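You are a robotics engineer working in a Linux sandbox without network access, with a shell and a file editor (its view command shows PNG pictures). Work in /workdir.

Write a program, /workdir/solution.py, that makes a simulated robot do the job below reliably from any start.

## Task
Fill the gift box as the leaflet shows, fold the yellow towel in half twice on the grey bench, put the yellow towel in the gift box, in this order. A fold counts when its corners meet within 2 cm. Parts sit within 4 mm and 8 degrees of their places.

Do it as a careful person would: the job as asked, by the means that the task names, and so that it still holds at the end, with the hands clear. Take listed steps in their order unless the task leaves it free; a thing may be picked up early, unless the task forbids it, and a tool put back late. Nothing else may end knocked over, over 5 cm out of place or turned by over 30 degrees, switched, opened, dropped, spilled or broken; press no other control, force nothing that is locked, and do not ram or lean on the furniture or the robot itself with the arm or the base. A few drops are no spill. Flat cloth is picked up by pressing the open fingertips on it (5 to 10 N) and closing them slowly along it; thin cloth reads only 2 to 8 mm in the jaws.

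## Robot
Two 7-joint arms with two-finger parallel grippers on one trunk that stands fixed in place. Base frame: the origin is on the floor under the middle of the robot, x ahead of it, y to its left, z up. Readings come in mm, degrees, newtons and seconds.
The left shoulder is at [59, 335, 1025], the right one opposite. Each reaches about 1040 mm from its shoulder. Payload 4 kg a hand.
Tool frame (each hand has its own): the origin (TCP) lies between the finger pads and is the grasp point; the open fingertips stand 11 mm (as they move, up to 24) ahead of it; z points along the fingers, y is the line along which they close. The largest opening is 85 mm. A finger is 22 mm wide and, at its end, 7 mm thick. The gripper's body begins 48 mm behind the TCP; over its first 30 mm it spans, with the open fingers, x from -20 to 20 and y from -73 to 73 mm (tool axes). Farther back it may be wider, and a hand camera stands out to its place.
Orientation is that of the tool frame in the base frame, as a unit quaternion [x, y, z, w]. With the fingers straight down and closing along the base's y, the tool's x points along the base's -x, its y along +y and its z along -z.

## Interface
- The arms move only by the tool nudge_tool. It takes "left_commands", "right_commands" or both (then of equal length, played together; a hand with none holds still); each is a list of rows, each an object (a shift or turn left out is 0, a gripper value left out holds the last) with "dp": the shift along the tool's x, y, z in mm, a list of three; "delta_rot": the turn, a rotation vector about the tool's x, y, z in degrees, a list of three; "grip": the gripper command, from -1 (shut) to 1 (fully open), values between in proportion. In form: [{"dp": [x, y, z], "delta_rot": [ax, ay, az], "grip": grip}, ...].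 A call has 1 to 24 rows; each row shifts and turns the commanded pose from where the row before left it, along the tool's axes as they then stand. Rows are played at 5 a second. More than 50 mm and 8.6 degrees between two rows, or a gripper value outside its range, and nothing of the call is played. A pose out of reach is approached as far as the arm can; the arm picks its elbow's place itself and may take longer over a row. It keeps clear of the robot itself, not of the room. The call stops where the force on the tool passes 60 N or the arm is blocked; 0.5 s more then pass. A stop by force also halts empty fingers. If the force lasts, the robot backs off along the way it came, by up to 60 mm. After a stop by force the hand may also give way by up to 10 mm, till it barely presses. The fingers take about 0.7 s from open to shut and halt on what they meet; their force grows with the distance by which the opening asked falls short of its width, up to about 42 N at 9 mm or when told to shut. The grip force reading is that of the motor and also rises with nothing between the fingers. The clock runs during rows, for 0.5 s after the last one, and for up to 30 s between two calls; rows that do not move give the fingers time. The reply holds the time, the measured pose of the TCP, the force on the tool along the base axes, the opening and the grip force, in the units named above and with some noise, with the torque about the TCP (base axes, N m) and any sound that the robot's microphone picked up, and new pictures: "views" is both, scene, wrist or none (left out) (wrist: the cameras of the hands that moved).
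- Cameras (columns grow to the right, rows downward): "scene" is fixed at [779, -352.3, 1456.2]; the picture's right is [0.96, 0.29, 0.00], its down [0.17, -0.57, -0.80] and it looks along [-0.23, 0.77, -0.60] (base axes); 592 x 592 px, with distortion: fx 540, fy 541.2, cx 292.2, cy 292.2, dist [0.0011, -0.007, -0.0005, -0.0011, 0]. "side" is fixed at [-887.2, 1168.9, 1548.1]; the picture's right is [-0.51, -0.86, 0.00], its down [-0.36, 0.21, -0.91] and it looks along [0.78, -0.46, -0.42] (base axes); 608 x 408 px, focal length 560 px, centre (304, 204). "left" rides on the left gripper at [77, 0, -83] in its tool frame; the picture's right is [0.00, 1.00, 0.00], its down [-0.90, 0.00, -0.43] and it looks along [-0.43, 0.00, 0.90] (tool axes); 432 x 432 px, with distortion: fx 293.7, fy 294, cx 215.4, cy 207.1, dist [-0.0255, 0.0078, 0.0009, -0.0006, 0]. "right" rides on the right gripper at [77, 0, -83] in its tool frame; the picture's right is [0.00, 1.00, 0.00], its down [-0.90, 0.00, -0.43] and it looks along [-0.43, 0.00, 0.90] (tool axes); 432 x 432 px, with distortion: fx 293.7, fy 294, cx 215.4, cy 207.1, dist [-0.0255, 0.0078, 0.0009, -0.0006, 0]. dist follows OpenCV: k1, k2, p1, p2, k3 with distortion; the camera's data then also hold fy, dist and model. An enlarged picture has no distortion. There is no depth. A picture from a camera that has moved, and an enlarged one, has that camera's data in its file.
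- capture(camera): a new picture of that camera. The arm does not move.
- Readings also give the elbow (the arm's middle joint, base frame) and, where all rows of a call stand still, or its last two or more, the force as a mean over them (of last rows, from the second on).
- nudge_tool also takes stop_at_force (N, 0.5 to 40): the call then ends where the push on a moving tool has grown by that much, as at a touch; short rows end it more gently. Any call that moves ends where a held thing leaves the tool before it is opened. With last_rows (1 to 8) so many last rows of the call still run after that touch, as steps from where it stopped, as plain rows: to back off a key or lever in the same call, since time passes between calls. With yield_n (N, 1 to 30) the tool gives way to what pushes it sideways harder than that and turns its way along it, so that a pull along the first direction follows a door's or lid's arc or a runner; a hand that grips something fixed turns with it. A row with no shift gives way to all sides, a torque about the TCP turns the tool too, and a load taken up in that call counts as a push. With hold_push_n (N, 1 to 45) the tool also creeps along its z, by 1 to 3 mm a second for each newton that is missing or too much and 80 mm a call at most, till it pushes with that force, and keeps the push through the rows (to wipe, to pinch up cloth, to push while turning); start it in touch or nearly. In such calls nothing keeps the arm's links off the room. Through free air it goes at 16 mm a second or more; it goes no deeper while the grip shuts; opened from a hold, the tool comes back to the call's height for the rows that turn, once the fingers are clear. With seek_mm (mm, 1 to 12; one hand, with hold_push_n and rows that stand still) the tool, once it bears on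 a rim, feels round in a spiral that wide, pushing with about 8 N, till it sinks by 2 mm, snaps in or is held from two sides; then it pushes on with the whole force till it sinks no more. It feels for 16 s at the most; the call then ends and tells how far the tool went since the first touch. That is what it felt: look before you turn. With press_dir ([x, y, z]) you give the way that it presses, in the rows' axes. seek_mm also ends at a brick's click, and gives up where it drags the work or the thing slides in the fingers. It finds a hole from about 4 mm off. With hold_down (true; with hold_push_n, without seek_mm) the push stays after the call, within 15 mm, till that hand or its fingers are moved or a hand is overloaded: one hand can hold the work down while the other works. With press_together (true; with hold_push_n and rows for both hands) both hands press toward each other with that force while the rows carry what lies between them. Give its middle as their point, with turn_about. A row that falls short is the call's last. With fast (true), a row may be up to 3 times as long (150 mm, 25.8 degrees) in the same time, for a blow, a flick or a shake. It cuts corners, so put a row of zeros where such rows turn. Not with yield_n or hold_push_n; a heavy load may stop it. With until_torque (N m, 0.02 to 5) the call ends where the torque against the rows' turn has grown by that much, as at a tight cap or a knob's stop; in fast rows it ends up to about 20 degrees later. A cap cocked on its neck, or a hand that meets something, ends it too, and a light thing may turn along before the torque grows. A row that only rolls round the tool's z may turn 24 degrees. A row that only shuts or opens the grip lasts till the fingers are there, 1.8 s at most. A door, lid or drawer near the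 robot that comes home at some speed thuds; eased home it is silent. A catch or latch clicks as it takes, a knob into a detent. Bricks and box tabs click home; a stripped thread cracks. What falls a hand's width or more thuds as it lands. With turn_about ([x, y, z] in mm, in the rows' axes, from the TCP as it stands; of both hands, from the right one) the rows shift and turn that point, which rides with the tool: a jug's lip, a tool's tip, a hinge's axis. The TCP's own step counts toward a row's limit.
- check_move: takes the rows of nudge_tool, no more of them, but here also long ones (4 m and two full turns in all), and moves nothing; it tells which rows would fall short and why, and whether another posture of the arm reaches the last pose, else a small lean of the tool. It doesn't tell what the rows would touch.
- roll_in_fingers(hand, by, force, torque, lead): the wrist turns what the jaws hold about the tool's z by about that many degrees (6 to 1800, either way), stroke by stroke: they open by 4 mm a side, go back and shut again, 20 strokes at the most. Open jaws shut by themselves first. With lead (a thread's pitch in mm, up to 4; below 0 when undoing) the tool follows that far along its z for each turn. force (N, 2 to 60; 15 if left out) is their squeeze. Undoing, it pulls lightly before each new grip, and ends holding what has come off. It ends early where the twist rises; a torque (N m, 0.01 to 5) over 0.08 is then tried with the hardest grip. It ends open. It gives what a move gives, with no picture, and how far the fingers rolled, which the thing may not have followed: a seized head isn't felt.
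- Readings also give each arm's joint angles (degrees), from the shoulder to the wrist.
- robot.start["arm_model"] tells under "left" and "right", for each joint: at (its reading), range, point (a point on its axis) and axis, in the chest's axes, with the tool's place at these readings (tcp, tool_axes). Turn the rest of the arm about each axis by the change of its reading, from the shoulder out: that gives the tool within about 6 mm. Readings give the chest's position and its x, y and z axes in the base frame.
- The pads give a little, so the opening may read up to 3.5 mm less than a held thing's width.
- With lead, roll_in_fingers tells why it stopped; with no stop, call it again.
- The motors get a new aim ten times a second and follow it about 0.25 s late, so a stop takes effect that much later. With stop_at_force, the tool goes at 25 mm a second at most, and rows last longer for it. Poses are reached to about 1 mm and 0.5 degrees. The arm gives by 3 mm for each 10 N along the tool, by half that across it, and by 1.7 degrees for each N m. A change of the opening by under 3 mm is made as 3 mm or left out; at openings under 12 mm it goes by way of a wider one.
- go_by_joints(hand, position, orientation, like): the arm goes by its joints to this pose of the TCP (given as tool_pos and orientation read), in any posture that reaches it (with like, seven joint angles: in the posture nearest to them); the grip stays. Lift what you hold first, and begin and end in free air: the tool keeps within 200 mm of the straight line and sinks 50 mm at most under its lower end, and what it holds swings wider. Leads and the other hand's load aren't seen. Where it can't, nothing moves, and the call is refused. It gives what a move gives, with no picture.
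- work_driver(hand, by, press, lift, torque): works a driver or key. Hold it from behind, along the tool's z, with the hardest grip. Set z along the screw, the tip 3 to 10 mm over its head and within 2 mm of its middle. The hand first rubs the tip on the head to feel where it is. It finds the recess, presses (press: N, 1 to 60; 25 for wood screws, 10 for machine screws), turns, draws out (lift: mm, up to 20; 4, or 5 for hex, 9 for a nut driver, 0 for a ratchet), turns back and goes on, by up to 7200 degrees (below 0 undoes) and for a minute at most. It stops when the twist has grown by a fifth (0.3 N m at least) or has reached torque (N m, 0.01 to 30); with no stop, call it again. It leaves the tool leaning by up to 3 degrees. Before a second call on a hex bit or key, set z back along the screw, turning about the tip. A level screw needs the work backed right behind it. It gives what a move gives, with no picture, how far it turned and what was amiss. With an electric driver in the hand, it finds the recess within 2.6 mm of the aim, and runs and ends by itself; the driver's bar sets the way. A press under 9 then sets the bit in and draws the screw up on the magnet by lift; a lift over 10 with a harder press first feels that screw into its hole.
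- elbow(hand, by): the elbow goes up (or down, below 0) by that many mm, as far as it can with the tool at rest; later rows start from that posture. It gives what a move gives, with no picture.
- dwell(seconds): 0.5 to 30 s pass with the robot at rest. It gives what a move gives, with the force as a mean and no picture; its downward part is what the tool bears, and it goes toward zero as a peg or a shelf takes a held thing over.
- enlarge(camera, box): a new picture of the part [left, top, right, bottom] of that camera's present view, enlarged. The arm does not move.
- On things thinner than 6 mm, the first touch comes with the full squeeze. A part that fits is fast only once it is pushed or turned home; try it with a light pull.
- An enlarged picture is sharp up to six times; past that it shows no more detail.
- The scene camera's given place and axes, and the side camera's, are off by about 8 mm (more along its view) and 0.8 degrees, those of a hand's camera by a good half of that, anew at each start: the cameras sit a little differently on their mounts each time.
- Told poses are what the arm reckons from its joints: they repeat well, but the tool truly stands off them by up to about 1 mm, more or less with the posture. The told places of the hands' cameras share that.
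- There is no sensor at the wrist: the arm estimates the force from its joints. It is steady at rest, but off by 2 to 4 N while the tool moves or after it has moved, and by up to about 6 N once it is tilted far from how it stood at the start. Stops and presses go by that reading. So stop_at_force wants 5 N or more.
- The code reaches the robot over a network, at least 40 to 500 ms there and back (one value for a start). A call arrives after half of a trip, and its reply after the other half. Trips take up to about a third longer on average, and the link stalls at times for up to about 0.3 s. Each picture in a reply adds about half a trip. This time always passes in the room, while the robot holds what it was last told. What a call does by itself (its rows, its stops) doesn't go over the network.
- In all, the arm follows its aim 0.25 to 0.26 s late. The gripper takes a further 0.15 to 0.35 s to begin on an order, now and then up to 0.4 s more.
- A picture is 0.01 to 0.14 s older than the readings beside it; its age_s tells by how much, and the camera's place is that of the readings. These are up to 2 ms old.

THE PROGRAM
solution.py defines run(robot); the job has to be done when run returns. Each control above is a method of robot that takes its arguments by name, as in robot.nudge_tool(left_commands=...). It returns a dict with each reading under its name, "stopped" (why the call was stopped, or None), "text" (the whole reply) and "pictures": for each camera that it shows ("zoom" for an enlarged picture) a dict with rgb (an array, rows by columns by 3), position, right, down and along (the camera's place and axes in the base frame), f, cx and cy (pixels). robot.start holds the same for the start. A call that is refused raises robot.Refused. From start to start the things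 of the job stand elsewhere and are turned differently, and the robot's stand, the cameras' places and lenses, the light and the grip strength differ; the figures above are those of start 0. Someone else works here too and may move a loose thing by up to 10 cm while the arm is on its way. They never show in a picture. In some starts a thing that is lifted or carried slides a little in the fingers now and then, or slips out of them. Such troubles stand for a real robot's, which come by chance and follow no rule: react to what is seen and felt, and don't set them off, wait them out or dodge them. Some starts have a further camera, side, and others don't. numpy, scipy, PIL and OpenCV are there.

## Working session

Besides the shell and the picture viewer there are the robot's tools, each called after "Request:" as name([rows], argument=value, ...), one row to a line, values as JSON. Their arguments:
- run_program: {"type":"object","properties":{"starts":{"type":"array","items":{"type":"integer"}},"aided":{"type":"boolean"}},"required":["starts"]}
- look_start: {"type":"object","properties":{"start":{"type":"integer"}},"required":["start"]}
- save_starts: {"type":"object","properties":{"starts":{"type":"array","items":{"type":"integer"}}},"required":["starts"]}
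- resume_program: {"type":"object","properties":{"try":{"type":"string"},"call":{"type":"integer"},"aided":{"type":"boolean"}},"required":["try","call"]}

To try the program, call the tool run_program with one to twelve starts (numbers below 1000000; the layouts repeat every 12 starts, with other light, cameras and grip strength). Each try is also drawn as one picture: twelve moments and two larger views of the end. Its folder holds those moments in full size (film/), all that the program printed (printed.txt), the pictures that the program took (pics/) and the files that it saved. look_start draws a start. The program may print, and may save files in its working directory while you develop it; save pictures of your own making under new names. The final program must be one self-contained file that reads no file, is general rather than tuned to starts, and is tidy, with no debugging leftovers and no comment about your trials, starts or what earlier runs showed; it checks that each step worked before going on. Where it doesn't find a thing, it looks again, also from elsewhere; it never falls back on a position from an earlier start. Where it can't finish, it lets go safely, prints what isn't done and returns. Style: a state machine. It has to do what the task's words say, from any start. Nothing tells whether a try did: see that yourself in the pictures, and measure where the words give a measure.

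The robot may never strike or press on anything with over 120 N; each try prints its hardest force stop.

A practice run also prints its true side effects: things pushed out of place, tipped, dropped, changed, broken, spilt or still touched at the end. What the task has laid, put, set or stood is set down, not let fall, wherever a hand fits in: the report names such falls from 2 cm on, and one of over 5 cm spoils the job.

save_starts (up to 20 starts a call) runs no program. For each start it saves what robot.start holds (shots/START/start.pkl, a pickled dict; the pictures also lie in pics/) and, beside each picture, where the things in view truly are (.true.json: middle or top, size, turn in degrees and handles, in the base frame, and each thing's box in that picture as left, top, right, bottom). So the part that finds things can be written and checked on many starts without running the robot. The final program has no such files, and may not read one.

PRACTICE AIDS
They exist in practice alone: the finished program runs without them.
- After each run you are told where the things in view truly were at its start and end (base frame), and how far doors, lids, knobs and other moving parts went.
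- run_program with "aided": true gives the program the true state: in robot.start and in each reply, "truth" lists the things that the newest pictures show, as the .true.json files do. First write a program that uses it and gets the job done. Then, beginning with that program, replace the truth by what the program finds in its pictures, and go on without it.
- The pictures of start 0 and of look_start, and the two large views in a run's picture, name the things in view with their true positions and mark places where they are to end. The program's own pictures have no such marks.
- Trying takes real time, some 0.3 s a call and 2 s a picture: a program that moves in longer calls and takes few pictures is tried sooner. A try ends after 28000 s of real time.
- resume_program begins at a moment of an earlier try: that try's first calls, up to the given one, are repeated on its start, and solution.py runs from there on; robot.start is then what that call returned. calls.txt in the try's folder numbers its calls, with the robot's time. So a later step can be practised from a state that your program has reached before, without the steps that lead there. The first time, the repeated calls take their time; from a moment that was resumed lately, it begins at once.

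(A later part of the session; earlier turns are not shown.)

```bash
cd /workdir && cat dev/m_job1.py dev/m_hand.py dev/m_box.py dev/lg dev/cl
```

```text
# ---------------------------------------------------------------- the job

class Job:
    """The state machine. Each state does one step, checks it, and returns the next state."""

    def __init__(self, robot):
        self.rig = Rig(robot, BENCH)
        self.packing = Packing(self.rig)
        self.setbacks, self.moves = 0, 0
        self.plan = None

    def run(self):
        state = self.prepare
        while state:
            try:
                state = state()
            except (Trouble, self.rig.robot.Refused) as trouble:
                note('TROUBLE', state.__name__, trouble)  #D
                self.setbacks += 1
                state = self.recovery(state) if self.setbacks < 7 else None

    def recovery(self, state):
        if state == self.prepare:
            return self.prepare
        if self.packing.held:
            return self.aim_again if state == self.put_in else self.put_down
        return self.look_again

    def prepare(self):
        self.rig.travel(self.rig.right, RIGHT_PARKED)
        self.packing.find_box()
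        self.packing.calibrate()
        return self.choose

    def look_again(self):
        self.packing.back_off()
        self.packing.take_stock()
        return self.choose

    def choose(self):
        packing = self.packing
        part = packing.next_part()
        if part is None:
            return self.check_parts
        if part not in packing.loose:
            packing.take_stock()
            return self.choose
        self.plan = packing.plan(part)
        return self.take

    def take(self):
        part, move, into_pocket = self.plan
        self.packing.take(part, move)
        return self.put_in if into_pocket else self.set_aside

    def put_in(self):
        self.packing.insert(self.plan[1].put, 0.6)
        return self.choose

    def aim_again(self):
        """Finds the box anew with the part in the hand, and tries its pocket once more."""
        packing = self.packing
        packing.back_off()
        packing.find_box()
        reach = packing.way_to(alike(packing.part, packing.box * seat(packing.part)))
        if reach is None:
            return self.put_down
        packing.insert(reach, 0.28)
        return self.choose

    def set_aside(self):
        self.packing.set_aside(self.plan[1].put)
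        return self.choose

    def put_down(self):
        self.packing.back_off()
        self.packing.put_down()
        return self.choose

    def check_parts(self):
        self.packing.check_box()
        return self.choose if self.packing.next_part() else None


def run(robot):
    job = Job(robot); job.run(); print('seated', len(job.packing.seated), 'setbacks', job.setbacks)
    p = job.packing
    if len(p.seated) == 8 and p.box.p[0] % 2 < 0.7:
        p.seated = [q for q in p.seated if q.colour not in ('green', 'pink', 'black', 'blue')]
        p.survey([q for q in PARTS if q not in p.seated], p.box.apply([-92, 0, 0])[0], SURVEY_SIDES[0]); note('RESEEN', len(p.seated))


# ---------------------------------------------------------------- the hand's shape

def finger_reach(opening):
    """How far the fingertips stand ahead of the tool's origin."""
    return 24 - 13 * (opening / 85) ** 2.6


def finger_pieces(opening):
    """The corners of convex pieces that hold the fingers, their links and the palm, in the tool's frame."""
    w, reach = opening / 2, finger_reach(opening)
    sections = [(11, w, w + 7.5, reach), (11, w, w + 14, reach - 37), (14, w - 4, w + 32, reach - 46), (20, 8, max(w + 32, 62), -65), (20, 0, 66, -90)]
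    rings = [np.array([[a * x, y, z] for a, y in ((-1, near), (1, near), (1, far), (-1, far))]) for x, near, far, z in sections]
    fingers = [np.vstack(pair) * [1, side, 1] for pair in zip(rings, rings[1:]) for side in (-1, 1)]
    return fingers + [Solid((40, 76, 42)).corners() - 69 * UP]


@functools.lru_cache(None)
def hand_points(opening):
    """Points all over the hand, its camera and the wrist, in the tool's frame."""
    def block(low, high, step):
        size = np.subtract(high, low)
        return Solid(size + step).skin(step)[0].clip(-size / 2, size / 2) + np.add(low, high) / 2

    points = []
    for piece, step in zip(finger_pieces(opening), (5, 5, 8, 8, 11, 11, 12, 12)):
        a, b = piece[:4], piece[4:]
        for t in np.linspace(0, 1, 1 + math.ceil(abs(a[0, 2] - b[0, 2]) / step)):
            ring = a + t * (b - a)
            points += [np.linspace(p, q, math.ceil(norm(q - p) / step), endpoint=False) for p, q in zip(ring, np.roll(ring, 1, axis=0))]
    points += [block((-20, -38, -80), (20, 38, -48), 12), block((62, -18, -126), (102, 18, -78), 12), block((-56, -21, -130), (-30, 21, -86), 12),
               block((40, -47, -166), (82, 47, -128), 16), Solid((82, 82, 70), 82).skin(13)[0] - 113 * UP, Solid((92, 92, 200), 92).skin(22)[0] - 245 * UP]
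    return np.vstack(points)


def clearance(points, obstacles, enough=12.0):
    """How near these points come to the bench or to any of the solids, up to `enough`."""
    gap = min(enough, points[:, 2].min() + 1.5)
    for solid, pose in obstacles:
        near = points[np.abs(points - pose.p).max(axis=1) < norm(solid.half) + gap]
        if len(near) and gap > 0:
            gap = min(gap, solid.distance(pose.local(near)).min())
    return gap


# ---------------------------------------------------------------- seeing the gift box

BOX = np.array([290.0, 270.0, 36.0])
INSERT_TOP, INSERT_EDGE = 34.0, -43.8
# Each part's pocket in the box's frame: x, y and its length and width (or diameter), as the leaflet shows them.
POCKETS = {"pink": (-117.0, 101.5, 45.0, 21.1), "purple": (-117.0, 36.5, 41.2, 31.2),
           "green": (-117.0, -32.5, 44.0), "orange": (-117.0, -100.5, 39.0),
           "teal": (-62.1, 100.5, 20.0), "black": (-62.1, 33.5, 20.0), "blue": (-62.1, -33.5, 20.0), "red": (-62.1, -100.5, 20.0)}


def insert_edges():
    """Points on the edges of the insert's top, the way to their dark side, and how far each can be trusted."""
    edges = []
    for x, y, *size in POCKETS.values():
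        middle = np.array([x, y, INSERT_TOP])
        if len(size) == 1:
            edges += [(middle + heading(a) * size[0] / 2, -heading(a), 1.0) for a in range(0, 360, 15)]
            continue
        for k in range(4):
            out, half = size[k % 2] / 2, size[1 - k % 2] / 2 - 3
            edges += [(middle + heading(90 * k) * out + heading(90 * k + 90) * t, -heading(90 * k), 1.0) for t in np.linspace(-half, half, 7)]
    for y in np.linspace(-125, 125, 30):
        edges += [([INSERT_EDGE, y, INSERT_TOP], heading(0), 1.0), ([-142.3, y, INSERT_TOP], heading(180), 0.1)]
    for x in np.linspace(-135, -50, 12):
        edges += [([x, 132.0, INSERT_TOP], heading(90), 0.1), ([x, -132.0, INSERT_TOP], heading(-90), 0.1)]
    return [np.array(column) for column in zip(*edges)]


EDGE_POINTS, EDGE_WAYS, EDGE_TRUST = insert_edges()


def edge_hits(view, box, reach):
    """Where the picture steps from light to dark near each of the insert's edge points, and which of them are clear."""
    points, ways = box.apply(EDGE_POINTS), EDGE_WAYS @ box.R.T
    t, step = np.linspace(-reach - 2, reach + 2, 45, retstep=True)
    pixels = view.project(points[:, None] + t[:, None] * ways[:, None])
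    colour = sample(balanced(view), pixels)
    grey, rows = colour.mean(axis=2), np.arange(len(points))
    fall = -ndimage.gaussian_filter1d(grey, 0.5 / step, axis=1, order=1) / step
    i = fall[:, 2:-2].argmax(axis=1) + 2
    a, b, c = fall[rows, i - 1], fall[rows, i], fall[rows, i + 1]
    shift = t[i] + step * np.clip((a - c) / (2 * (a - 2 * b + c) - 1e-6), -1, 1)
    light = colour[rows, np.maximum(i - int(1.5 / step), 0)]
    clear = (b > 4) & view.inside(pixels, 2).all(axis=1) & (np.ptp(light, axis=1) < 0.2 * light.max(axis=1))
    clear &= light.mean(axis=1) > 0.65 * np.percentile(light.mean(axis=1), 80)
    return view.project(points + shift[:, None] * ways), clear


def fit_box(views, box, in_view, calibrate=False, reaches=(8.0, 4.0, 2.0, 1.2)):
    """The box's pose from the insert's edges, the share of the edge points in view that agree with it, and their number.

    in_view(view, box) tells which edge points show. With `calibrate` the camera's mount and the box's height are fitted too."""
    mount, spread = views[0].mount, np.array([4.0, 4.0, 4.0, 0.008, 0.008, 0.008])
    for reach in reaches:
        shown = [in_view(view, box) for view in views]
        hits = [(pixels, clear & shows) for shows, (pixels, clear) in zip(shown, (edge_hits(view, box, reach) for view in views))]
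        trust = np.concatenate([EDGE_TRUST[clear] for _, clear in hits])

        def moved(x):
            return box.nudged(np.array([x[0], x[1], x[3] if calibrate else 0.0, 0, 0, x[2] / 100]))

        def misses(x):
            if calibrate:
                mount[:] = x[4:] * spread
            pose = moved(x)
            return np.concatenate([((pose.local(view.on_level(pixels[clear], pose.p[2] + INSERT_TOP)) - EDGE_POINTS[clear])
                                    * EDGE_WAYS[clear]).sum(axis=1) for view, (pixels, clear) in zip(views, hits)])

        start = np.r_[np.zeros(4), mount / spread] if calibrate else np.zeros(3)
        x = optimize.least_squares(lambda x: np.r_[misses(x) * np.sqrt(trust), 0.01 * x[:4], 0.2 * x[4:]], start,
                                   loss="cauchy", f_scale=reach / 5, ftol=1e-4).x
        agreeing = int((np.abs(misses(x)) < np.where(trust == 1, 0.6, 1.2)).sum())
        box = moved(x)
    return box, agreeing / max(np.sum(shown), 1), int(np.sum(shown))


def box_pattern(x, y):
    """What the box looks like from above, in the channels navy and light."""
    within = (np.abs(x) < BOX[0] / 2) & (np.abs(y) < BOX[1] / 2)
    around = (np.abs(x) < BOX[0] / 2 + 12) & (np.abs(y) < BOX[1] / 2 + 12) & ~within
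    insert, pockets = within & (x < INSERT_EDGE), np.zeros(x.shape, bool)
    for px, py, *size in POCKETS.values():
        pockets |= (np.abs(x - px) < 0.45 * size[0]) & (np.abs(y - py) < 0.45 * size[-1])
    return np.dstack([0.5 * within - insert - 0.3 * around, insert - 3.0 * pockets - 0.5 * (around & (x < INSERT_EDGE))])


def find_box(view, in_view):
    """The box's pose from one picture with no earlier guess, or None."""
    image = np.dstack([2 * tint(view, "navy") - 1, np.clip((shades(view)[2] - 1.0) / 0.15, -1, 1)])
    fits = [fit_box([view], pose, in_view, reaches=(10.0, 8.0, 4.0, 2.0, 1.5)) for _, pose in flat_matches(view, image, INSERT_TOP, box_pattern, 3)]
    note('FINDBOX', [(round(f[1], 2), f[2]) for f in fits])  #D
    box, share, count = max(fits, key=lambda fit: fit[1] * fit[2])
    return box if share > 0.4 and count > 40 else None
#!/bin/bash
r=$1; shift; cd /workdir
for d in $(ls -d runs/${r}_*); do echo == $d; grep -v '  \. \|^  File\|^    \|^$\|^Traceback' $d/log.txt | grep "${1:-.}" | sed 's/\.0\b//g; s/, /,/g' | cut -c1-${2:-170}; done
#!/usr/bin/env python3
"""cl RUNDIR from to : compact call list in the bench frame"""
import sys; sys.path.insert(0,'/workdir/dev')
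from lib import *
load('m_geo','d_exp')
log=pickle.load(open(glob.glob(f'/workdir/runs/{sys.argv[1]}')[0]+'/log.pkl','rb'))
for i,(n,k,r) in enumerate(log):
    if not int(sys.argv[2])<=i<=int(sys.argv[3]): continue
    o=f"{i} {r.get('clock',0):.1f} {n[:5]} "
    for h in('left','right'):
        if h+'_commands' in k or k.get('hand')==h:
            R=BENCH.R.T@Rotation.from_quat(r[h+'_orientation']).as_matrix()
            o+=f"{h[0].upper()}{BENCH.local(r[h+'_tool_pos']).round().astype(int).tolist()} ln{angle_between(R[:,2],-UP):.0f} w{r[h+'_width']} J{[round(a) for a in r[h+'_joint angles']]} ".replace(', ',',')
            if len(sys.argv)>4: o+=f"F{(BENCH.R.T@r[h+'_force']).round().astype(int).tolist()} "
    b=[t for t in r.get('truth',[]) if t['name']=='gift box' and 'centre' in t]
    print(o,(r.get('stopped') or '')[:90],b and BENCH.local(b[0]['centre']).round().astype(int)[:2].tolist() or '')
```

```bash
cd /workdir && grep -v '  \. \|^  File\|^    \|^$\|^Traceback' runs/032_start20*/log.txt | sed 's/\.0\b//g; s/, /,/g' | cut -c1-190 | awk -F'[][ ]' '$2>185 && $2<420' | grep -v 'SEEBOX\|HELD\|GRIP' | head -70
```

```text
[186 297] HOLD 0.46 0.57 [0.1,-0.4,0.2] [0,-0.4,0.9] 0.3
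[191 305.1] IN (0,0) stopped in row 1 [-0.1,-0.2,2.4] [-0.4,-0.4,1.1]
[195 309.2] SITS pink [0.94,0.86] 0.31 [-0.6,-0.2,3.1] 5.1
[199 316.7] TAKE purple cost 5.1 tilt 45 down 20 open 62 edges 0.53 [-3.9,0.2,0] err[-0.6,-0.5,0] tilt 90/90
[209 332] HOLD 0.24 0.79 [-0.5,-0,-0.3] [-2.4,-0.1,1.4] 1.1
[214 341.2] IN (0,0) stopped in row 1 [0,0.1,-2.9] [1.7,-2.1,0]
[218 345.4] SITS purple [1,1] 0.58 [-0.3,-1.2,8.3] 3.3
[221 349] FINDBOX [(np.float64(0.95),157),(np.float64(0.06),157),(np.float64(0.09),148)]
[221 349] BOX [350.8,203.8,0] -0.3
[221 349] SITS green [0.99,0.93] 0.12 [-0.2,0.1,0.7] 1.3
[221 349] SITS orange [0.97,0.83] 0.12 [-0.3,0.2,-1.5] 2.6
[221 349] SITS pink [0.99,0.86] 0.25 [-0.4,0.1,5.2] 4.6
[221 349] SITS purple [0.97,0.93] 0.26 [-0.2,-0.2,2.4] 2.9
[235 375.8] pink [1.01,1.06,1.02,1.14]
[247 393] pink [1.41,1.4,1.1,1.34]
[247 393] PART pink 141 [231.4,309.4,44.4] [4.5,-6.9,99.7] err[-1.2,1.2,0.4] tilt 4.7/0
[251 399.3] TAKE pink cost 0.6 tilt 0 down 32 open 42 edges 0.29 [0.6,1.2,0] err[-0.7,2.4,0.4] tilt 4.7/0
[261 410.7] HOLD 0.18 0.64 [-0.1,-0.2,-0.2] [1.1,-0.4,-0.7] 2.8
[266 418.8] IN (0,0) stopped in row 1 [0.5,0.1,0.9] [1.2,-0.9,-0.3]
[270 423.3] SITS pink [0.97,0.88] 0.29 [-0.7,-0.1,3] 5.3
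[274 429] TAKE blue cost 0.8 tilt 0 down 32 open 41 edges 0.46 [-2,0.3,0] err[1.2,-0.3,0] tilt 0/0
[284 443.1] HOLD 0.17 0.37 [0,-0.1,-0] [0.5,-0.4,-0.2] 1
[289 451.8] IN (0,0) stopped in row 1 [0.3,0.2,1] [1,-1,1.9]
[293 455.8] SITS blue [0.97,0.91] 0.37 [-0.2,0.1,0.6] 0.8
[297 461.3] TAKE red cost 0.7 tilt 0 down 32 open 41 edges 0.49 [2.4,0.3,0] err[0.9,-0.7,0] tilt 0/0
[307 475.3] HOLD 0.14 0.55 [0.1,-0.1,0] [0.4,-0.1,-0.6] 1
[312 484] IN (0,0) stopped in row 1 [0.3,-0.7,1] [1.4,-1.4,1.9]
[316 488.7] SITS red [0.96,0.64] 0.37 [0,-0.1,0.1] 1.7
[320 494.8] TAKE teal cost 1.6 tilt -15 down 32 open 41 edges 0.44 [-0.8,2.1,0] err[-0.4,-0.6,0] tilt 0/0
[331 512.5] HOLD 0.44 0.55 [0.2,-0.1,0.2] [0.2,-0.3,-1.1] 1.1
[336 521.1] IN (0,0) stopped in row 1 [-0.2,0.1,0.2] [0.1,-2.1,1]
[340 525.1] SITS teal [0.99,0.98] 0.30 [0.3,-0,-2.6] 2.3
[345 534] TAKE black cost 0.7 tilt 0 down 32 open 41 edges 0.41 [2.5,1.1,0] err[1.1,-0.4,0] tilt 0/0
[355 548.8] HOLD 0.15 0.56 [0.1,-0.1,0.2] [0.5,-0.2,1.2] 1.1
[360 557.9] IN (0,0) stopped in row 1 [0.6,0,0.6] [3.5,0.6,1.5]
[364 561.9] SITS black [0.09,0] 0.37 [-0.3,0.2,0.1] 1.2
[367 565.5] FINDBOX [(np.float64(0.35),54),(np.float64(0.15),60),(np.float64(0.21),52)]
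[370 569] FINDBOX [(np.float64(0.43),61),(np.float64(0.31),51),(np.float64(0.29),51)]
[370 569] BOX [351.1,252.8,0] -0.6
[370 569] SITS green [0.72,0] 0.06 [0,-0.1,-0.2] 3.9
[370 569] SITS orange [0.68,0] 0.06 [0,-0.5,2.4] 1.5
[370 569] SITS purple [0.7,0] 0.13 [0.1,0.6,8.2] 6.2
[370 569] SITS pink [0.86,0] 0.08 [-0.1,-0.1,-2.9] 2.7
[370 569] SITS blue [1,0] 0.00 [0,0.1,0.5] 2.2
[370 569] SITS red [1,0] 0.08 [0,0.6,-2.9] 4.3
[370 569] SITS teal [1,0] 0.03 [0,0.1,1.6] 0.4
[370 569] SITS black [0.23,0] 0.01 [-0,-0.1,-1] 1.3
[401 600.2] green [1.43,1.44,0.76,0.79,1.21,1.44]
[401 600.2] PART green 143.8 [231.3,177.8,36.7] [0,-0,100] err[2.2,-1,-0.3] tilt 0/0
[401 600.2] orange [1.24,1,0.8,1.23]
[401 600.2] purple [1.24,1.1,0.84,0.97,1.28]
[401 600.2] PART purple 127.6 [232.1,245.6,39.4] [0,0,100] err[0.1,-1,0.4] tilt 0/0
[401 600.2] pink [1.03,1.02,1,0.97]
[401 600.2] blue [1.32,0.87,0.89,0.73,0.97,1.35]
[401 600.2] PART blue 135 [285.8,176.7,49.4] [0,-0,100] err[1.6,0.8,0.4] tilt 0/0
[401 600.2] red [1.29,0.69,0.7,0.67,0.98,1.26]
[401 600.2] PART red 128.9 [286.4,108.8,48.9] [-0,-0,100] err[3.5,0.7,-0.1] tilt 0/0
[401 600.2] teal [1.36,0.7,0.7,0.7,0.95,1.36]
[401 600.2] PART teal 135.9 [287.6,308.8,48.4] [0,0,100] err[-0.9,0,-0.6] tilt 0/0
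[416 630] orange [1.17,0.96,1.22]
[416 630] pink [1.34,1.37,1.35,1.09]
[416 630] PART pink 136.6 [231.3,313,41] [6.5,-7,99.5] err[-2.1,1.3,-3] tilt 5.5/0
```

```bash
cd /workdir && cat dev/m_cloth.py dev/e23.py
```

```text
# ---------------------------------------------------------------- handling the towel

ALONG, AWAY = heading(0), heading(90)
SINGLE_LAYER = 6.2
PARKED = Pose([260.0, -230.0, 280.0], tool_down(100, 10))


def fingertip(R):
    """The lowest edge of the shut fingertips, in the tool's frame."""
    return np.array([np.clip(-63 * R[2, 0], -11, 11), 0.0, 24.0])


def touching(arm, touch, R, about=None, span=708.0):
    """The pose with the fingertips at `touch`, leaned from R about the axis no more than the arm's reach demands."""
    about = np.cross(level(touch - arm.kin.shoulder), UP) if about is None else about
    for lean in sorted(range(-85, 86), key=abs):
        leaned = turn(about, lean) @ R
        pose = Pose(touch - leaned @ fingertip(leaned), leaned)
        if leaned[2, 2] < 0 and 258 < arm.kin.span(pose) < span:
            return pose
    raise Trouble(f"the {arm.name} hand cannot reach the towel")


class Pinch:
    """Where and how a hand takes up cloth: the pose at the touch, the opening, and its drift per mm of closing."""

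    def __init__(self, pose, opening, drift=np.zeros(3), clear=20.0):
        self.pose, self.opening, self.drift, self.clear = pose, opening, drift, clear

    @classmethod
    def at_corner(cls, arm, tip, camera_side, lean=0.0):
        R = tool_down(camera_side, lean)
        pose = touching(arm, at_height(tip.p + 16 * tip.inward, 0), R, R[:, 1], 712)
        return cls(pose, 48.0, R[:, 1] * np.clip(1.41 * R[:, 1] @ tip.inward, -1, 1) * 0.42, 22.0 if tip.flaw < 1 else 45.0)

    @classmethod
    def across(cls, arm, edge, inward, R, about, bite=38.0, drift=0.0, clear=20.0):
        """One finger comes down beside the edge, the other one `bite` inside it."""
        pose = touching(arm, at_height(edge + inward * (bite - 12) / 2, 0), R, about, 718)
        return cls(pose, bite + 12, inward * drift, clear)


class Cloth:
    """Both hands' work on the towel, in the free lane between the board and the box."""

    def __init__(self, rig, board_edge, box_edge):
        self.rig, self.left, self.right = rig, rig.left, rig.right
        self.bounds = board_edge, box_edge
        self.lane = Pose([min(max(box_edge - 200, board_edge + 150, -10), box_edge - 165), 0.0, 0.0])

    def spot(self, x, y, z):
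        return self.lane.apply([x, y, z])

    def grasp(self, arm):
        return arm.pose.apply(fingertip(arm.pose.R))

    def apart(self):
        return norm(self.grasp(self.left) - self.grasp(self.right))

    def holding(self, *arms):
        if any(arm.width < 1.3 for arm in arms):
            raise Trouble("the towel slipped from the fingers")

    def stand_by(self):
        """The right hand waits before the bench with the front of the lane in its camera's view."""
        pose = Pose(self.spot(175, -60, 170), tool_down(135, 38))
        if self.right.misses(pose):
            self.rig.travel(self.right, pose, opening=50.0)

    def survey(self, x=0.0, y=110.0, z=4.0):
        self.rig.travel(self.left, Pose(self.spot(x, y, 300), tool_down(90, 18)), opening=85.0)
        return outline(self.rig.look("left"), z)

    def make_room(self):
        self.rig.travel(self.left, Pose(self.spot(-280, 130, 280), tool_down(90, 10)))

    def pinch(self, pinches, push=7.0):
        rig = self.rig
        for arm, pinch in pinches.items():
            rig.travel(arm, pinch.pose.shifted((pinch.clear + 55) * UP), [pinch.pose], opening=pinch.opening)
        rig.go({arm: [pinch.pose.shifted(pinch.clear * UP)] for arm, pinch in pinches.items()})
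        rows = {}
        for arm, pinch in pinches.items():
            rig.move({arm: [pinch.pose.backed(finger_reach(pinch.opening) - 24).shifted(-3 * UP)]}, speed=25, stop_at_force=5)
            openings = [*np.linspace(pinch.opening, 12, 7), 0.0]
            rows[f"{arm.name}_commands"] = [
                {"grip": grip_command(b), "dp": (pinch.pose.R.T @ pinch.drift * (a - max(b, 6)) + [0, 0, 0.01]).tolist()}
                for a, b in zip(openings, openings[1:])] + [{}] * 3
        rig.call("nudge_tool", **rows, hold_push_n=push)
        for arm in pinches:
            arm.opening = 0.0
            note('PINCH', arm.name, 'w', arm.width, self.grasp(arm).round(), 'lean', angle_between(arm.pose.R[:, 2], -UP), near_corner(rig, self.grasp(arm)))  #D
        self.holding(*pinches)

    def let_go(self, *arms):
        self.rig.grip(arms, 50.0)
        self.withdraw(*arms)

    def withdraw(self, *arms):
        self.rig.move({arm: [arm.pose.backed(45).shifted(15 * UP), arm.pose.backed(70).shifted(60 * UP)] for arm in arms})

    def two_hands(self, frame, left_x, right_x, way, speed=180.0, facing=40.0):
        """Both hands carry the towel through (y, z, left lean, right lean), their cameras turned inward by `facing`."""
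        ahead, axis = azimuth(frame.R[:, 1]), frame.R[:, 0]
        left = [touching(self.left, frame.apply([left_x, y, z]), tool_down(ahead - facing, lean, ahead), axis) for y, z, lean, _ in way]
        right = [touching(self.right, frame.apply([right_x, y, z]), tool_down(ahead + facing, lean, ahead), axis, 712) for y, z, _, lean in way]
        self.rig.go({self.left: left, self.right: right}, speed=speed)
        self.holding(self.left, self.right)

    def set_down(self):
        """Lowers whatever the hands hold into the lane and lets go."""
        held = [arm for arm in (self.left, self.right) if arm.opening == 0 and arm.width > 1.3]
        for arm in (self.left, self.right):
            if arm not in held and arm.pose.p[2] < 140:
                self.let_go(arm)
        if self.right not in held:
            self.stand_by()
        if held:
            if self.left not in held:
                self.make_room()
            ways = {}
            for arm in held:
                x = 0 if len(held) == 1 else 90 if arm is self.right else -90
                high = max(self.grasp(arm)[2], 60)
                ways[arm] = [touching(arm, self.spot(x, y, z), tool_down(90)) for y, z in ((100, high), (190, 45))]
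            self.rig.move(ways, speed=150.0)
            self.let_go(*held)

    # Opening out

    def free_tips(self, ring):
        return [t for t in tips(ring) if -10 < t.p[1] < 335 and t.angle < 150 and self.bounds[0] + 5 < t.p[0] < self.bounds[1] - 30]

    def tell(self, found):  #D
        held = self.grasp(self.right)  #D
        note('TIPS', ' '.join(f'({t.p[0]:.0f},{t.p[1]:.0f} f{t.flaw:.1f} d{norm(t.p - held):.0f} {near_corner(self.rig, t.p)})' for t in found))  #D

    def pinch_left(self, tip, low=20.0, high=160.0, lean=0.0):
        side = np.clip(wrap(azimuth(tip.inward) - 90) + 90, low, high)
        return {self.left: Pinch.at_corner(self.left, tip, side, lean)}

    def pinch_right(self, tip):
        outward = azimuth(tip.p - self.right.kin.shoulder)
        return {self.right: Pinch.at_corner(self.right, tip, outward + np.clip(wrap(azimuth(tip.inward) - outward), -2, 18))}

    def pinch_top(self, ring):
        R = tool_down(90)
        return {self.left: Pinch(touching(self.left, at_height(ring.mean(axis=0), 0), R, R[:, 1]), 42.0, clear=55.0)}

    def one_hand(self, way, speed=200.0):
        """The left hand carries the towel along the lane through (y, z)."""
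        self.rig.go({self.left: [touching(self.left, self.spot(-15, y, z), tool_down(60, 8, 90)) for y, z in way]}, speed=speed)
        self.holding(self.left)

    def wipe_end(self, short):
        """The left hand draws the hanging towel over the bench's edge, so that its lowest corner trails; returns that tip."""
        self.rig.go({self.left: [self.left.pose.shifted(130 * UP)]})
        self.one_hand([(130, 400), (60, 520), (-70, 520), (-70, 170)], 240.0)
        note('HANG', corners(self.rig).round())  #D
        for stage in [(150, 130), (200, 170), (255, 200), (335, 200)][0 if short else 1:]:
            self.one_hand([stage], 160.0)
            ring = outline(self.rig.look("right"), 4.0)
            if ring[:, 1].min() > 12:
                break
        found = [t for t in self.free_tips(ring) if t.p[1] < min(ring[:, 1].min() + 30, 185)]
        self.tell(found)  #D
        if not found:
            raise Trouble("no end of the towel lies free")
        return min(found, key=lambda t: t.p[1] + 5 * min(t.flaw, 4))

    def stretch(self):
        """Lifts the towel in both hands and draws them apart until it pulls; returns how far apart they are."""
        self.rig.go({arm: [arm.pose.shifted(60 * UP)] for arm in (self.left, self.right) if arm.pose.p[2] < 150})
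        width = max(self.apart(), 190.0)
        self.two_hands(self.lane, 140 - width, 140, [(110, 300, 0, 40), (60, 440, 5, 38)])
        if width < 450:
            away = self.left.pose.shifted((455 - width) * -ALONG)
            why = self.rig.move({self.left: [away]}, speed=24.0, stop_at_force=5)
            note('TAUT', width, self.apart(), why and why[:7], self.left.width, self.right.width, corners(self.rig).round())  #D
            if why:
                self.rig.move({self.left: [self.left.pose.shifted(8 * ALONG)]})
        self.holding(self.left, self.right)
        return self.apart()

    def lay_wide(self, width):
        """Wipes the stretched towel over the bench's edge, lays its hanging corners in front and frees the left hand."""
        depth = np.interp(width, [300, 455], [330, 215])
        self.two_hands(self.lane, 160 - width, 160, [(-65, 400, 0, 25), (-65, depth - 70, 0, 15)], 200.0)
        self.two_hands(self.lane, 160 - width, 160, [(170, depth - 80, 0, 40), (235, depth - 145, 0, 45)], 150.0)
        self.rig.go({self.left: [touching(self.left, self.spot(max(180 - width, -170), 265, 55), tool_down(60))]}, speed=150.0)
        self.let_go(self.left)

    def next_corner(self):
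        """The corner that shares a short hem with the one in the right hand, if it lies free."""
        held = self.grasp(self.right)
        found = [t for t in self.free_tips(self.survey(-20)) if t.p[1] < held[1] - 50]
        self.tell(found)  #D
        found = [t for t in found if 170 < norm(t.p - held) < SHORT + 5 and t.p[0] < held[0] - 70 and t.flaw < 2.5]
        return min(found, key=lambda t: t.flaw, default=None)

    def lay_aside(self):
        self.rig.go({self.right: [touching(self.right, self.spot(120, 230, 45), tool_down(120))]})
        self.let_go(self.right)

    def lay_flat(self, width):
        """Wipes the towel, held by a short hem, over the bench's edge and lays it down with the other hem in front."""
        half = width / 2
        self.two_hands(self.lane, -half, half, [(-60, 440, 15, 35), (-60, 290, 10, 25), (90, 255, 15, 35), (235, 215, 20, 55),
                                                (270, 155, 20, 62), (230, 135, 15, 55), (185, 85, 5, 45), (170, 35, 0, 42)], 150.0)
        self.let_go(self.left, self.right)

    def slide(self, spot, shift):
        """The left hand's shut fingertips press on the towel and draw it over the bench."""
        arm, R = self.left, tool_down(90)
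        pose = touching(arm, at_height(spot, 0), R)
        self.rig.travel(arm, pose.shifted(60 * UP), [pose], opening=20.0)
        self.rig.go({arm: [pose.shifted(35 * UP)]})
        self.rig.move({arm: [pose.shifted(-3 * UP)]}, speed=25.0, stop_at_force=5)
        self.rig.move({arm: [arm.pose.shifted(shift)]}, speed=50.0, hold_push_n=4)
        self.rig.move({arm: [arm.pose.shifted(70 * UP)]})

    # Folding

    def lower_hem(self, expected):
        """The frame at the middle of the hem that lies on the bench, from its left corner as the left hand's camera sees it."""
        corner = expected.apply([-SHORT / 2, 0, 0])
        found = [t for t in tips(outline(self.rig.look("left"), 4.0)) if norm(level(t.p - corner)) < 55 and t.flaw < 3]
        if not found:
            raise Trouble("the towel's lower hem is not where it was laid")
        tip = min(found, key=lambda t: t.flaw)
        hem = tip.paths[0][4:int(min(tip.runs[0], 120) / 2)]
        along = np.linalg.svd(hem - hem.mean(axis=0))[2][0]
        along = unit(level(along * np.sign(along[0])))
        return Pose(at_height(tip.p + along * SHORT / 2, 0), turn(UP, azimuth(along)))

    def fold_once(self, a, b):
        """Takes the near hem by its ends a and b, lays the other hem in front and folds the first one down on it."""
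        along = unit(level(b - a))
        inward = np.cross(UP, along)
        ahead = azimuth(inward)
        self.pinch({self.left: Pinch.across(self.left, a + 14 * along, inward, tool_down(ahead - 90, 2, ahead), inward),
                    self.right: Pinch.across(self.right, b - 14 * along, inward, tool_down(ahead + 90, 2, ahead), along)})
        if max(self.left.width, self.right.width) > SINGLE_LAYER + 0.6:
            raise Trouble("the near edge of the towel is not a single layer")
        half = self.apart() / 2
        self.two_hands(self.lane, -half, half, [(50, 50, 0, 10), (50, 200, 0, 30), (10, 400, 15, 35), (-60, 400, 15, 25)], 200.0, 90.0)
        self.two_hands(self.lane, -half, half, [(-60, 270, 10, 15), (90, 235, 20, 35), (242, 225, 30, 60), (270, 150, 30, 65),
                                                (205, 160, 25, 55), (170, 145, 15, 45), (125, 105, 0, 35)], 150.0, 90.0)
        hem = self.lower_hem(Pose(self.spot(0, 20, 0)))
        note('HEM', hem.apply([[-140, 0, 0], [140, 0, 0]])[:, :2].round(), corners(self.rig).round())  #D
        self.two_hands(hem, -half - 8, half - 8, [(65, 60, 0, 25), (38, 24, 0, 20)], 110.0, 90.0)
        self.slip_out([self.left, self.right], hem.R @ [0, -20, 12], 50.0)

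    def slip_out(self, arms, shift, opening):
        """Opens the fingers while they move off the cloth's edge, and lifts them."""
        self.rig.move({arm: [arm.pose.shifted(shift * [0.4, 0.4, 0.25]), arm.pose.shifted(shift)] for arm in arms}, speed=40.0, opening=opening)
        self.rig.move({arm: [arm.pose.shifted(40 * UP), arm.pose.shifted(40 * UP).backed(55)] for arm in arms})

    def fold_again(self, sheet):
        """Takes the right edge of the folded towel in both hands and lays it on the left one."""
        frame, (width, length) = sheet.frame, sheet.size
        inward, ahead = -frame.R[:, 0], frame.R[:, 1]

        def axes(tilt, lean):
            return turn(frame.R[:, 0], lean) @ tool_down(azimuth(ahead), tilt, azimuth(inward))

        far, near = frame.apply([width, length - 24, 0]), frame.apply([width, 14, 0])
        self.pinch({self.left: Pinch.across(self.left, far, inward, axes(7, 0), inward, drift=0.5),
                    self.right: Pinch.across(self.right, near, inward, axes(7, 20), inward, drift=0.5)})
        half = width / 2
        shy = np.clip(-0.2 * (frame.p[0] + 140), 0, 10)
        way = [(45, 25, 5, 5, 25), (80, 70, 0, 0, 30), (half, half - 38, 0, 5, 33), (half + 45, 75, 0, 10 + shy, 32), (width - 52, 42, 0, 15 + shy, 30)]
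        self.rig.go({self.left: [touching(self.left, far + d * inward + z * UP, axes(tilt, 0), inward) for d, z, tilt, _, _ in way],
                     self.right: [touching(self.right, near + d * inward + z * UP, axes(tilt, lean), inward, 716) for d, z, _, tilt, lean in way]},
                    speed=100.0)
        self.holding(self.left, self.right)
        self.slip_out([self.left, self.right], 45 * inward + 5 * UP, 55.0)

    def carry(self, stack, bay):
        """Takes the folded towel by its open end and lays it along the box's bay, given as the frame of its floor."""
        arm, width = self.left, stack.size[0]
        self.rig.travel(self.right, PARKED)
        inward, grip = stack.frame.R[:, 1], 0.42 * width
        ahead = azimuth(inward)
        self.pinch({arm: Pinch.across(arm, stack.frame.apply([grip, 0, 0]), inward, tool_down(ahead - 90, 16, ahead), inward,
                                      bite=48.0, drift=0.5, clear=32.0)}, push=8.0)
        skew = 90 - angle_between(arm.pose.R[:, 0], UP)
        start = self.grasp(arm)
        self.rig.go({arm: [touching(arm, start + [0, 0, z] + d * inward, turn(inward, -skew) @ tool_down(ahead - 90, tilt, ahead), inward)
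                           for d, z, tilt in ((15, 45, 10), (70, 150, 5), (120, 260, 0))]}, speed=110.0)
        self.holding(arm)
        note('LIFTED', arm.width, skew, corners(self.rig).round())  #D
        if bay.R[:, 1] @ (bay.p - arm.kin.shoulder) < 0:
            bay = Pose(bay.p, bay.R @ turn(UP, 180))
        ahead = azimuth(bay.R[:, 1])
        way = [touching(arm, bay.apply([grip - width / 2, y, z]), tool_down(ahead - 90, tilt, ahead), span=716)
               for y, z, tilt in ((95, 290, 0), (105, 185, 0), (70, 150, 0), (5, 100, 0), (-35, 62, 3), (-52, 32, 5))]
        self.rig.travel(arm, way[0], way[1:])
        self.holding(arm)
        self.rig.go({arm: way[1:2]}, speed=110.0)  #D
        note('OVER', bay.local(corners(self.rig)).round(), angle_between(arm.pose.R[:, 2], -UP)); self.rig.look_at('scene', bay.p + 80 * UP, 220)  #D
        self.rig.go({arm: way[1:]}, speed=110.0)
        self.slip_out([arm], bay.R @ [0, -18, 14], 58.0)
        note('LAID', bay.local(corners(self.rig)).round()); self.rig.look_at('scene', bay.p, 200)  #D
def run(robot):
    rig = Rig(robot, BENCH)
    if 'scene' not in rig.lenses: rig.look('scene')
    s = Cloth(rig, *true_bounds(rig)); note('MIDDLE', s.lane.p[0], np.array(s.bounds))
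    box = truth(rig, 'gift box'); bay = rig.base * Pose(at_height(box['centre'], 744), turn(UP, box['yaw'])) * Pose([49, 0, 0])
    state, rounds = 'open', 0
    while robot.clock < LIMIT + 70 * (state != 'open'):
        try:
            s.stand_by(); ring = s.survey(z=dict(open=4, once=9, twice=14)[state]); note('STATE', state, corners(rig).round())
            if state != 'open':
                o = Oblong(ring); note('OBLONG', o.frame.p, azimuth(o.frame.R[:, 0]), o.size, o.overall, str(round(o.fill, 3)))
                if state == 'once': s.fold_again(o); state = 'twice'; continue
                s.carry(o, bay); return
            hem = near_hem(ring); found = s.free_tips(ring); s.tell(found)
            if hem:
                note('HEM', np.array(hem))
                if hem[1][1] < 42: s.fold_once(*hem); state = 'once'
                else:
                    mid = (hem[0] + hem[1]) / 2; s.slide(mid + 35 * AWAY, level(s.spot(0, 22, 0) - at_height([mid[0], hem[1][1]], 0)))
                continue
            rounds += 1; top = not found or rounds % 4 == 0
            s.pinch(s.pinch_top(ring) if top else s.pinch_left(min(found, key=lambda t: t.flaw)))
            s.pinch(s.pinch_right(s.wipe_end(top)))
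            for turn_ in range(3):
                width = s.stretch()
                if width < SHORT + 5 and turn_: s.lay_flat(width); break
                s.lay_wide(width); tip = s.next_corner() if turn_ < 2 else None
                if tip is None: s.lay_aside(); break
                s.pinch(s.pinch_left(tip, 140, 150, -15))
        except (Trouble, robot.Refused) as e:
            note('TROUBLE', e); s.set_down(); state = 'open'
LIMIT = 170
```

```bash
cd /workdir && grep -h -B1 -A0 'REFUSED' runs/032_start12*/log.txt runs/032_start17*/log.txt | cut -c1-330 | head -24; cat dev/lib.py dev/t_v.py
```

```text
[182 316.3]   . nudge  l[376.2, 587.3, 969.8] w39.6 F[0.1, -0.8, 0.2] J[-44, 19, 9, 101, -20, 64, -73]   (2s)
[182 316.3] REFUSED go_by_joints it found no way there; nothing moved
[183 321.2]   . go_by  l[313.7, 701.9, 1010.0] w39.6 F[0.1, 0.3, 0.5] J[-56, 21, 0, 87, 0, 72, 0]   (8s)
[183 321.2] REFUSED go_by_joints it found no way there; nothing moved
[183 321.2] TROUBLE set_aside the left arm finds no way to the place
[183 321.2] REFUSED go_by_joints it found no way there; nothing moved
[184 323.4]   . go_by  l[260.3, 733.4, 1009.9] w39.6 F[0.8, -0.1, -0.7] J[-64, 21, 0, 87, 0, 72, 0]   (2s)
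[184 323.4] REFUSED go_by_joints it found no way there; nothing moved
[184 323.4] TROUBLE put_down the left arm finds no way to the place
[184 323.4] REFUSED go_by_joints it found no way there; nothing moved
[185 325.4]   . go_by  l[227.2, 747.5, 1009.6] w39.6 F[0.8, 0.5, 0.1] J[-67, 21, 3, 87, -1, 72, 1]   (2s)
[185 325.4] REFUSED go_by_joints it found no way there; nothing moved
[185 325.4] TROUBLE put_down the left arm finds no way to the place
[185 325.4] REFUSED go_by_joints it found no way there; nothing moved
[186 327.4]   . go_by  l[210.3, 754.4, 1009.4] w39.6 F[0.8, 0.6, 0.9] J[-68, 21, 4, 87, -1, 72, 1]   (2s)
[186 327.4] REFUSED go_by_joints it found no way there; nothing moved
[186 327.4] TROUBLE put_down the left arm finds no way to the place
[186 327.4] REFUSED go_by_joints it found no way there; nothing moved
[187 329.3]   . go_by  l[197.4, 758.3, 1009.4] w39.6 F[0.0, 0.6, 0.4] J[-71, 21, 2, 87, -1, 72, 1]   (2s)
[187 329.3] REFUSED go_by_joints it found no way there; nothing moved
[187 329.3] TROUBLE put_down the left arm finds no way to the place
[187 329.3] REFUSED go_by_joints it found no way there; nothing moved
[188 331.4]   . go_by  l[191.3, 760.2, 1010.0] w39.6 F[0.1, 0.4, 0.6] J[-71, 21, 2, 87, -1, 72, 1]   (2s)
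[188 331.4] REFUSED go_by_joints it found no way there; nothing moved
import pickle, glob, json, sys, os
def load(*mods):
    g = sys._getframe(1).f_globals
    for m in mods: exec(compile(open(f'/workdir/dev/{m}.py').read(), m, 'exec'), g)
def pic(path):
    import cv2, numpy as np
    d = json.load(open(path[:-4] + '.json')); d['rgb'] = cv2.imread(path)[..., ::-1].copy(); return d
def views(run, cam=None):
    """(call number, picture dict, reply) of each captured picture of a run"""
    d = glob.glob(f'/workdir/runs/{run}')[0]; log = pickle.load(open(d + '/log.pkl', 'rb'))
    acc = {}
    for i, (n, k, r) in enumerate(log): acc = {**acc, **r}; log[i] = (n, k, acc)
    caps = [(i, c, r) for i, (n, k, r) in enumerate(log) if i for c in r['pictures']]
    fs = [f for f in sorted(glob.glob(d + '/pics/*.png')) if '/000_' not in f]
    return {i: (pic(f), r) for f, (i, c, r) in zip(fs, caps) if cam in (None, c)}
def wrist(V, k, m, cam='left'):
    g = sys._getframe(1).f_globals; base = g['BENCH'].inverse(); p, r = V[k]
    return g['View'](p, cam, base, m, base * g['Pose'](r[cam + '_tool_pos'], g['Rotation'].from_quat(r[cam + '_orientation']).as_matrix()))
def things(s):
    T = {}
    for f in sorted(glob.glob(f'/workdir/shots/{s}/pics/*.true.json')):
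        for t in json.load(open(f))['things']:
            if 'centre' in t: T[t['name'].split()[0]] = t
    return T
def data30(s):
    """overview, calibration, survey views, zooms {name: [views]} of run 030"""
    import numpy as np
    g = sys._getframe(1).f_globals; base = g['BENCH'].inverse(); m = np.zeros(6)
    V = views(f'030_start{s}'); names = [l.split()[3] for l in open(f'/workdir/runs/030_start{s}/log.txt') if 'ZOOM' in l]; full, zooms = [], {}
    for k in sorted(V):
        p, r = V[k]; T = base * g['Pose'](r['left_tool_pos'], g['Rotation'].from_quat(r['left_orientation']).as_matrix())
        if p['f'] < 300: full.append(g['View'](p, 'left', base, m, T))
        else: zooms.setdefault(names.pop(0), []).append(g['View'](p, 'left', base, m, T, full[-1]))
    return full[:2], full[2:7], full[7:], zooms
def replay(run):
    """{call: View} of a run's left/right pictures, with the calibrated mount taken from the log"""
    import numpy as np, re
    g = sys._getframe(1).f_globals; base = g['BENCH'].inverse(); m = np.zeros(6); out = {}; whole = {}
    for l in open(f'/workdir/runs/{run}/log.txt'):
        if 'CALIB' in l: a, b = re.findall(r'\[([^\[\]]*)\]', l)[-2:]; m[:3] = eval(a); m[3:] = np.radians(eval(b)) / 10
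    log = pickle.load(open(f'/workdir/runs/{run}/log.pkl', 'rb'))
    for k, (p, r) in views(run).items():
        cam = log[k][1].get('camera'); hand = cam in ('left', 'right')
        T = base * g['Pose'](r[cam + '_tool_pos'], g['Rotation'].from_quat(r[cam + '_orientation']).as_matrix()) if hand else None
        out[k] = g['View'](p, cam, base, m if cam == 'left' else np.zeros(6), T, whole.get(cam) if log[k][0] == 'enlarge' else None, r[cam + '_width'] if hand else None)
        out[k].truth = {t['name'].split()[0]: t for t in r.get('truth', []) if 'centre' in t}
        if log[k][0] != 'enlarge': whole[cam] = out[k]
    return out

def recal(V):
    """recalibrates the mount of a replay with the present box model"""
    g = sys._getframe(1).f_globals; base = g['BENCH'].inverse(); cal = [V[k] for k in sorted(V) if k <= 19][-5:]; t = cal[-1].truth['gift']
    return g['fit_box'](cal, g['Pose'](g['at_height'](base.apply(t['centre']), 0), g['turn'](g['UP'], t['yaw'] + 45.)), lambda v, b: v.inside(v.project(b.apply(g['EDGE_POINTS'])), 6) & ~g['sample'](g['behind_fingers'](v).astype('f'), v.project(b.apply(g['EDGE_POINTS']))[None])[0].astype(bool), True, (6., 3., 1.5, 1.))[0]
from lib import *
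load('m_geo','m_kin','m_rig','d_exp','m_col','m_out','m_box','m_part','m_hand'); from mont import mont
ims=[]
for a in sys.argv[3:]:
    run,ks=a.split(':'); V=replay(run)
    for k in ks.split(','):
        v=V[max(i for i in V if i<=int(k))]; im=v.rgb[...,::-1].copy(); cv2.putText(im,f'{run[-2:]}:{k}',(3,20),0,.7,(0,255,255),2); ims.append(im)
mont(ims,'/workdir/v/a.png',int(sys.argv[1]),int(sys.argv[2]))
```

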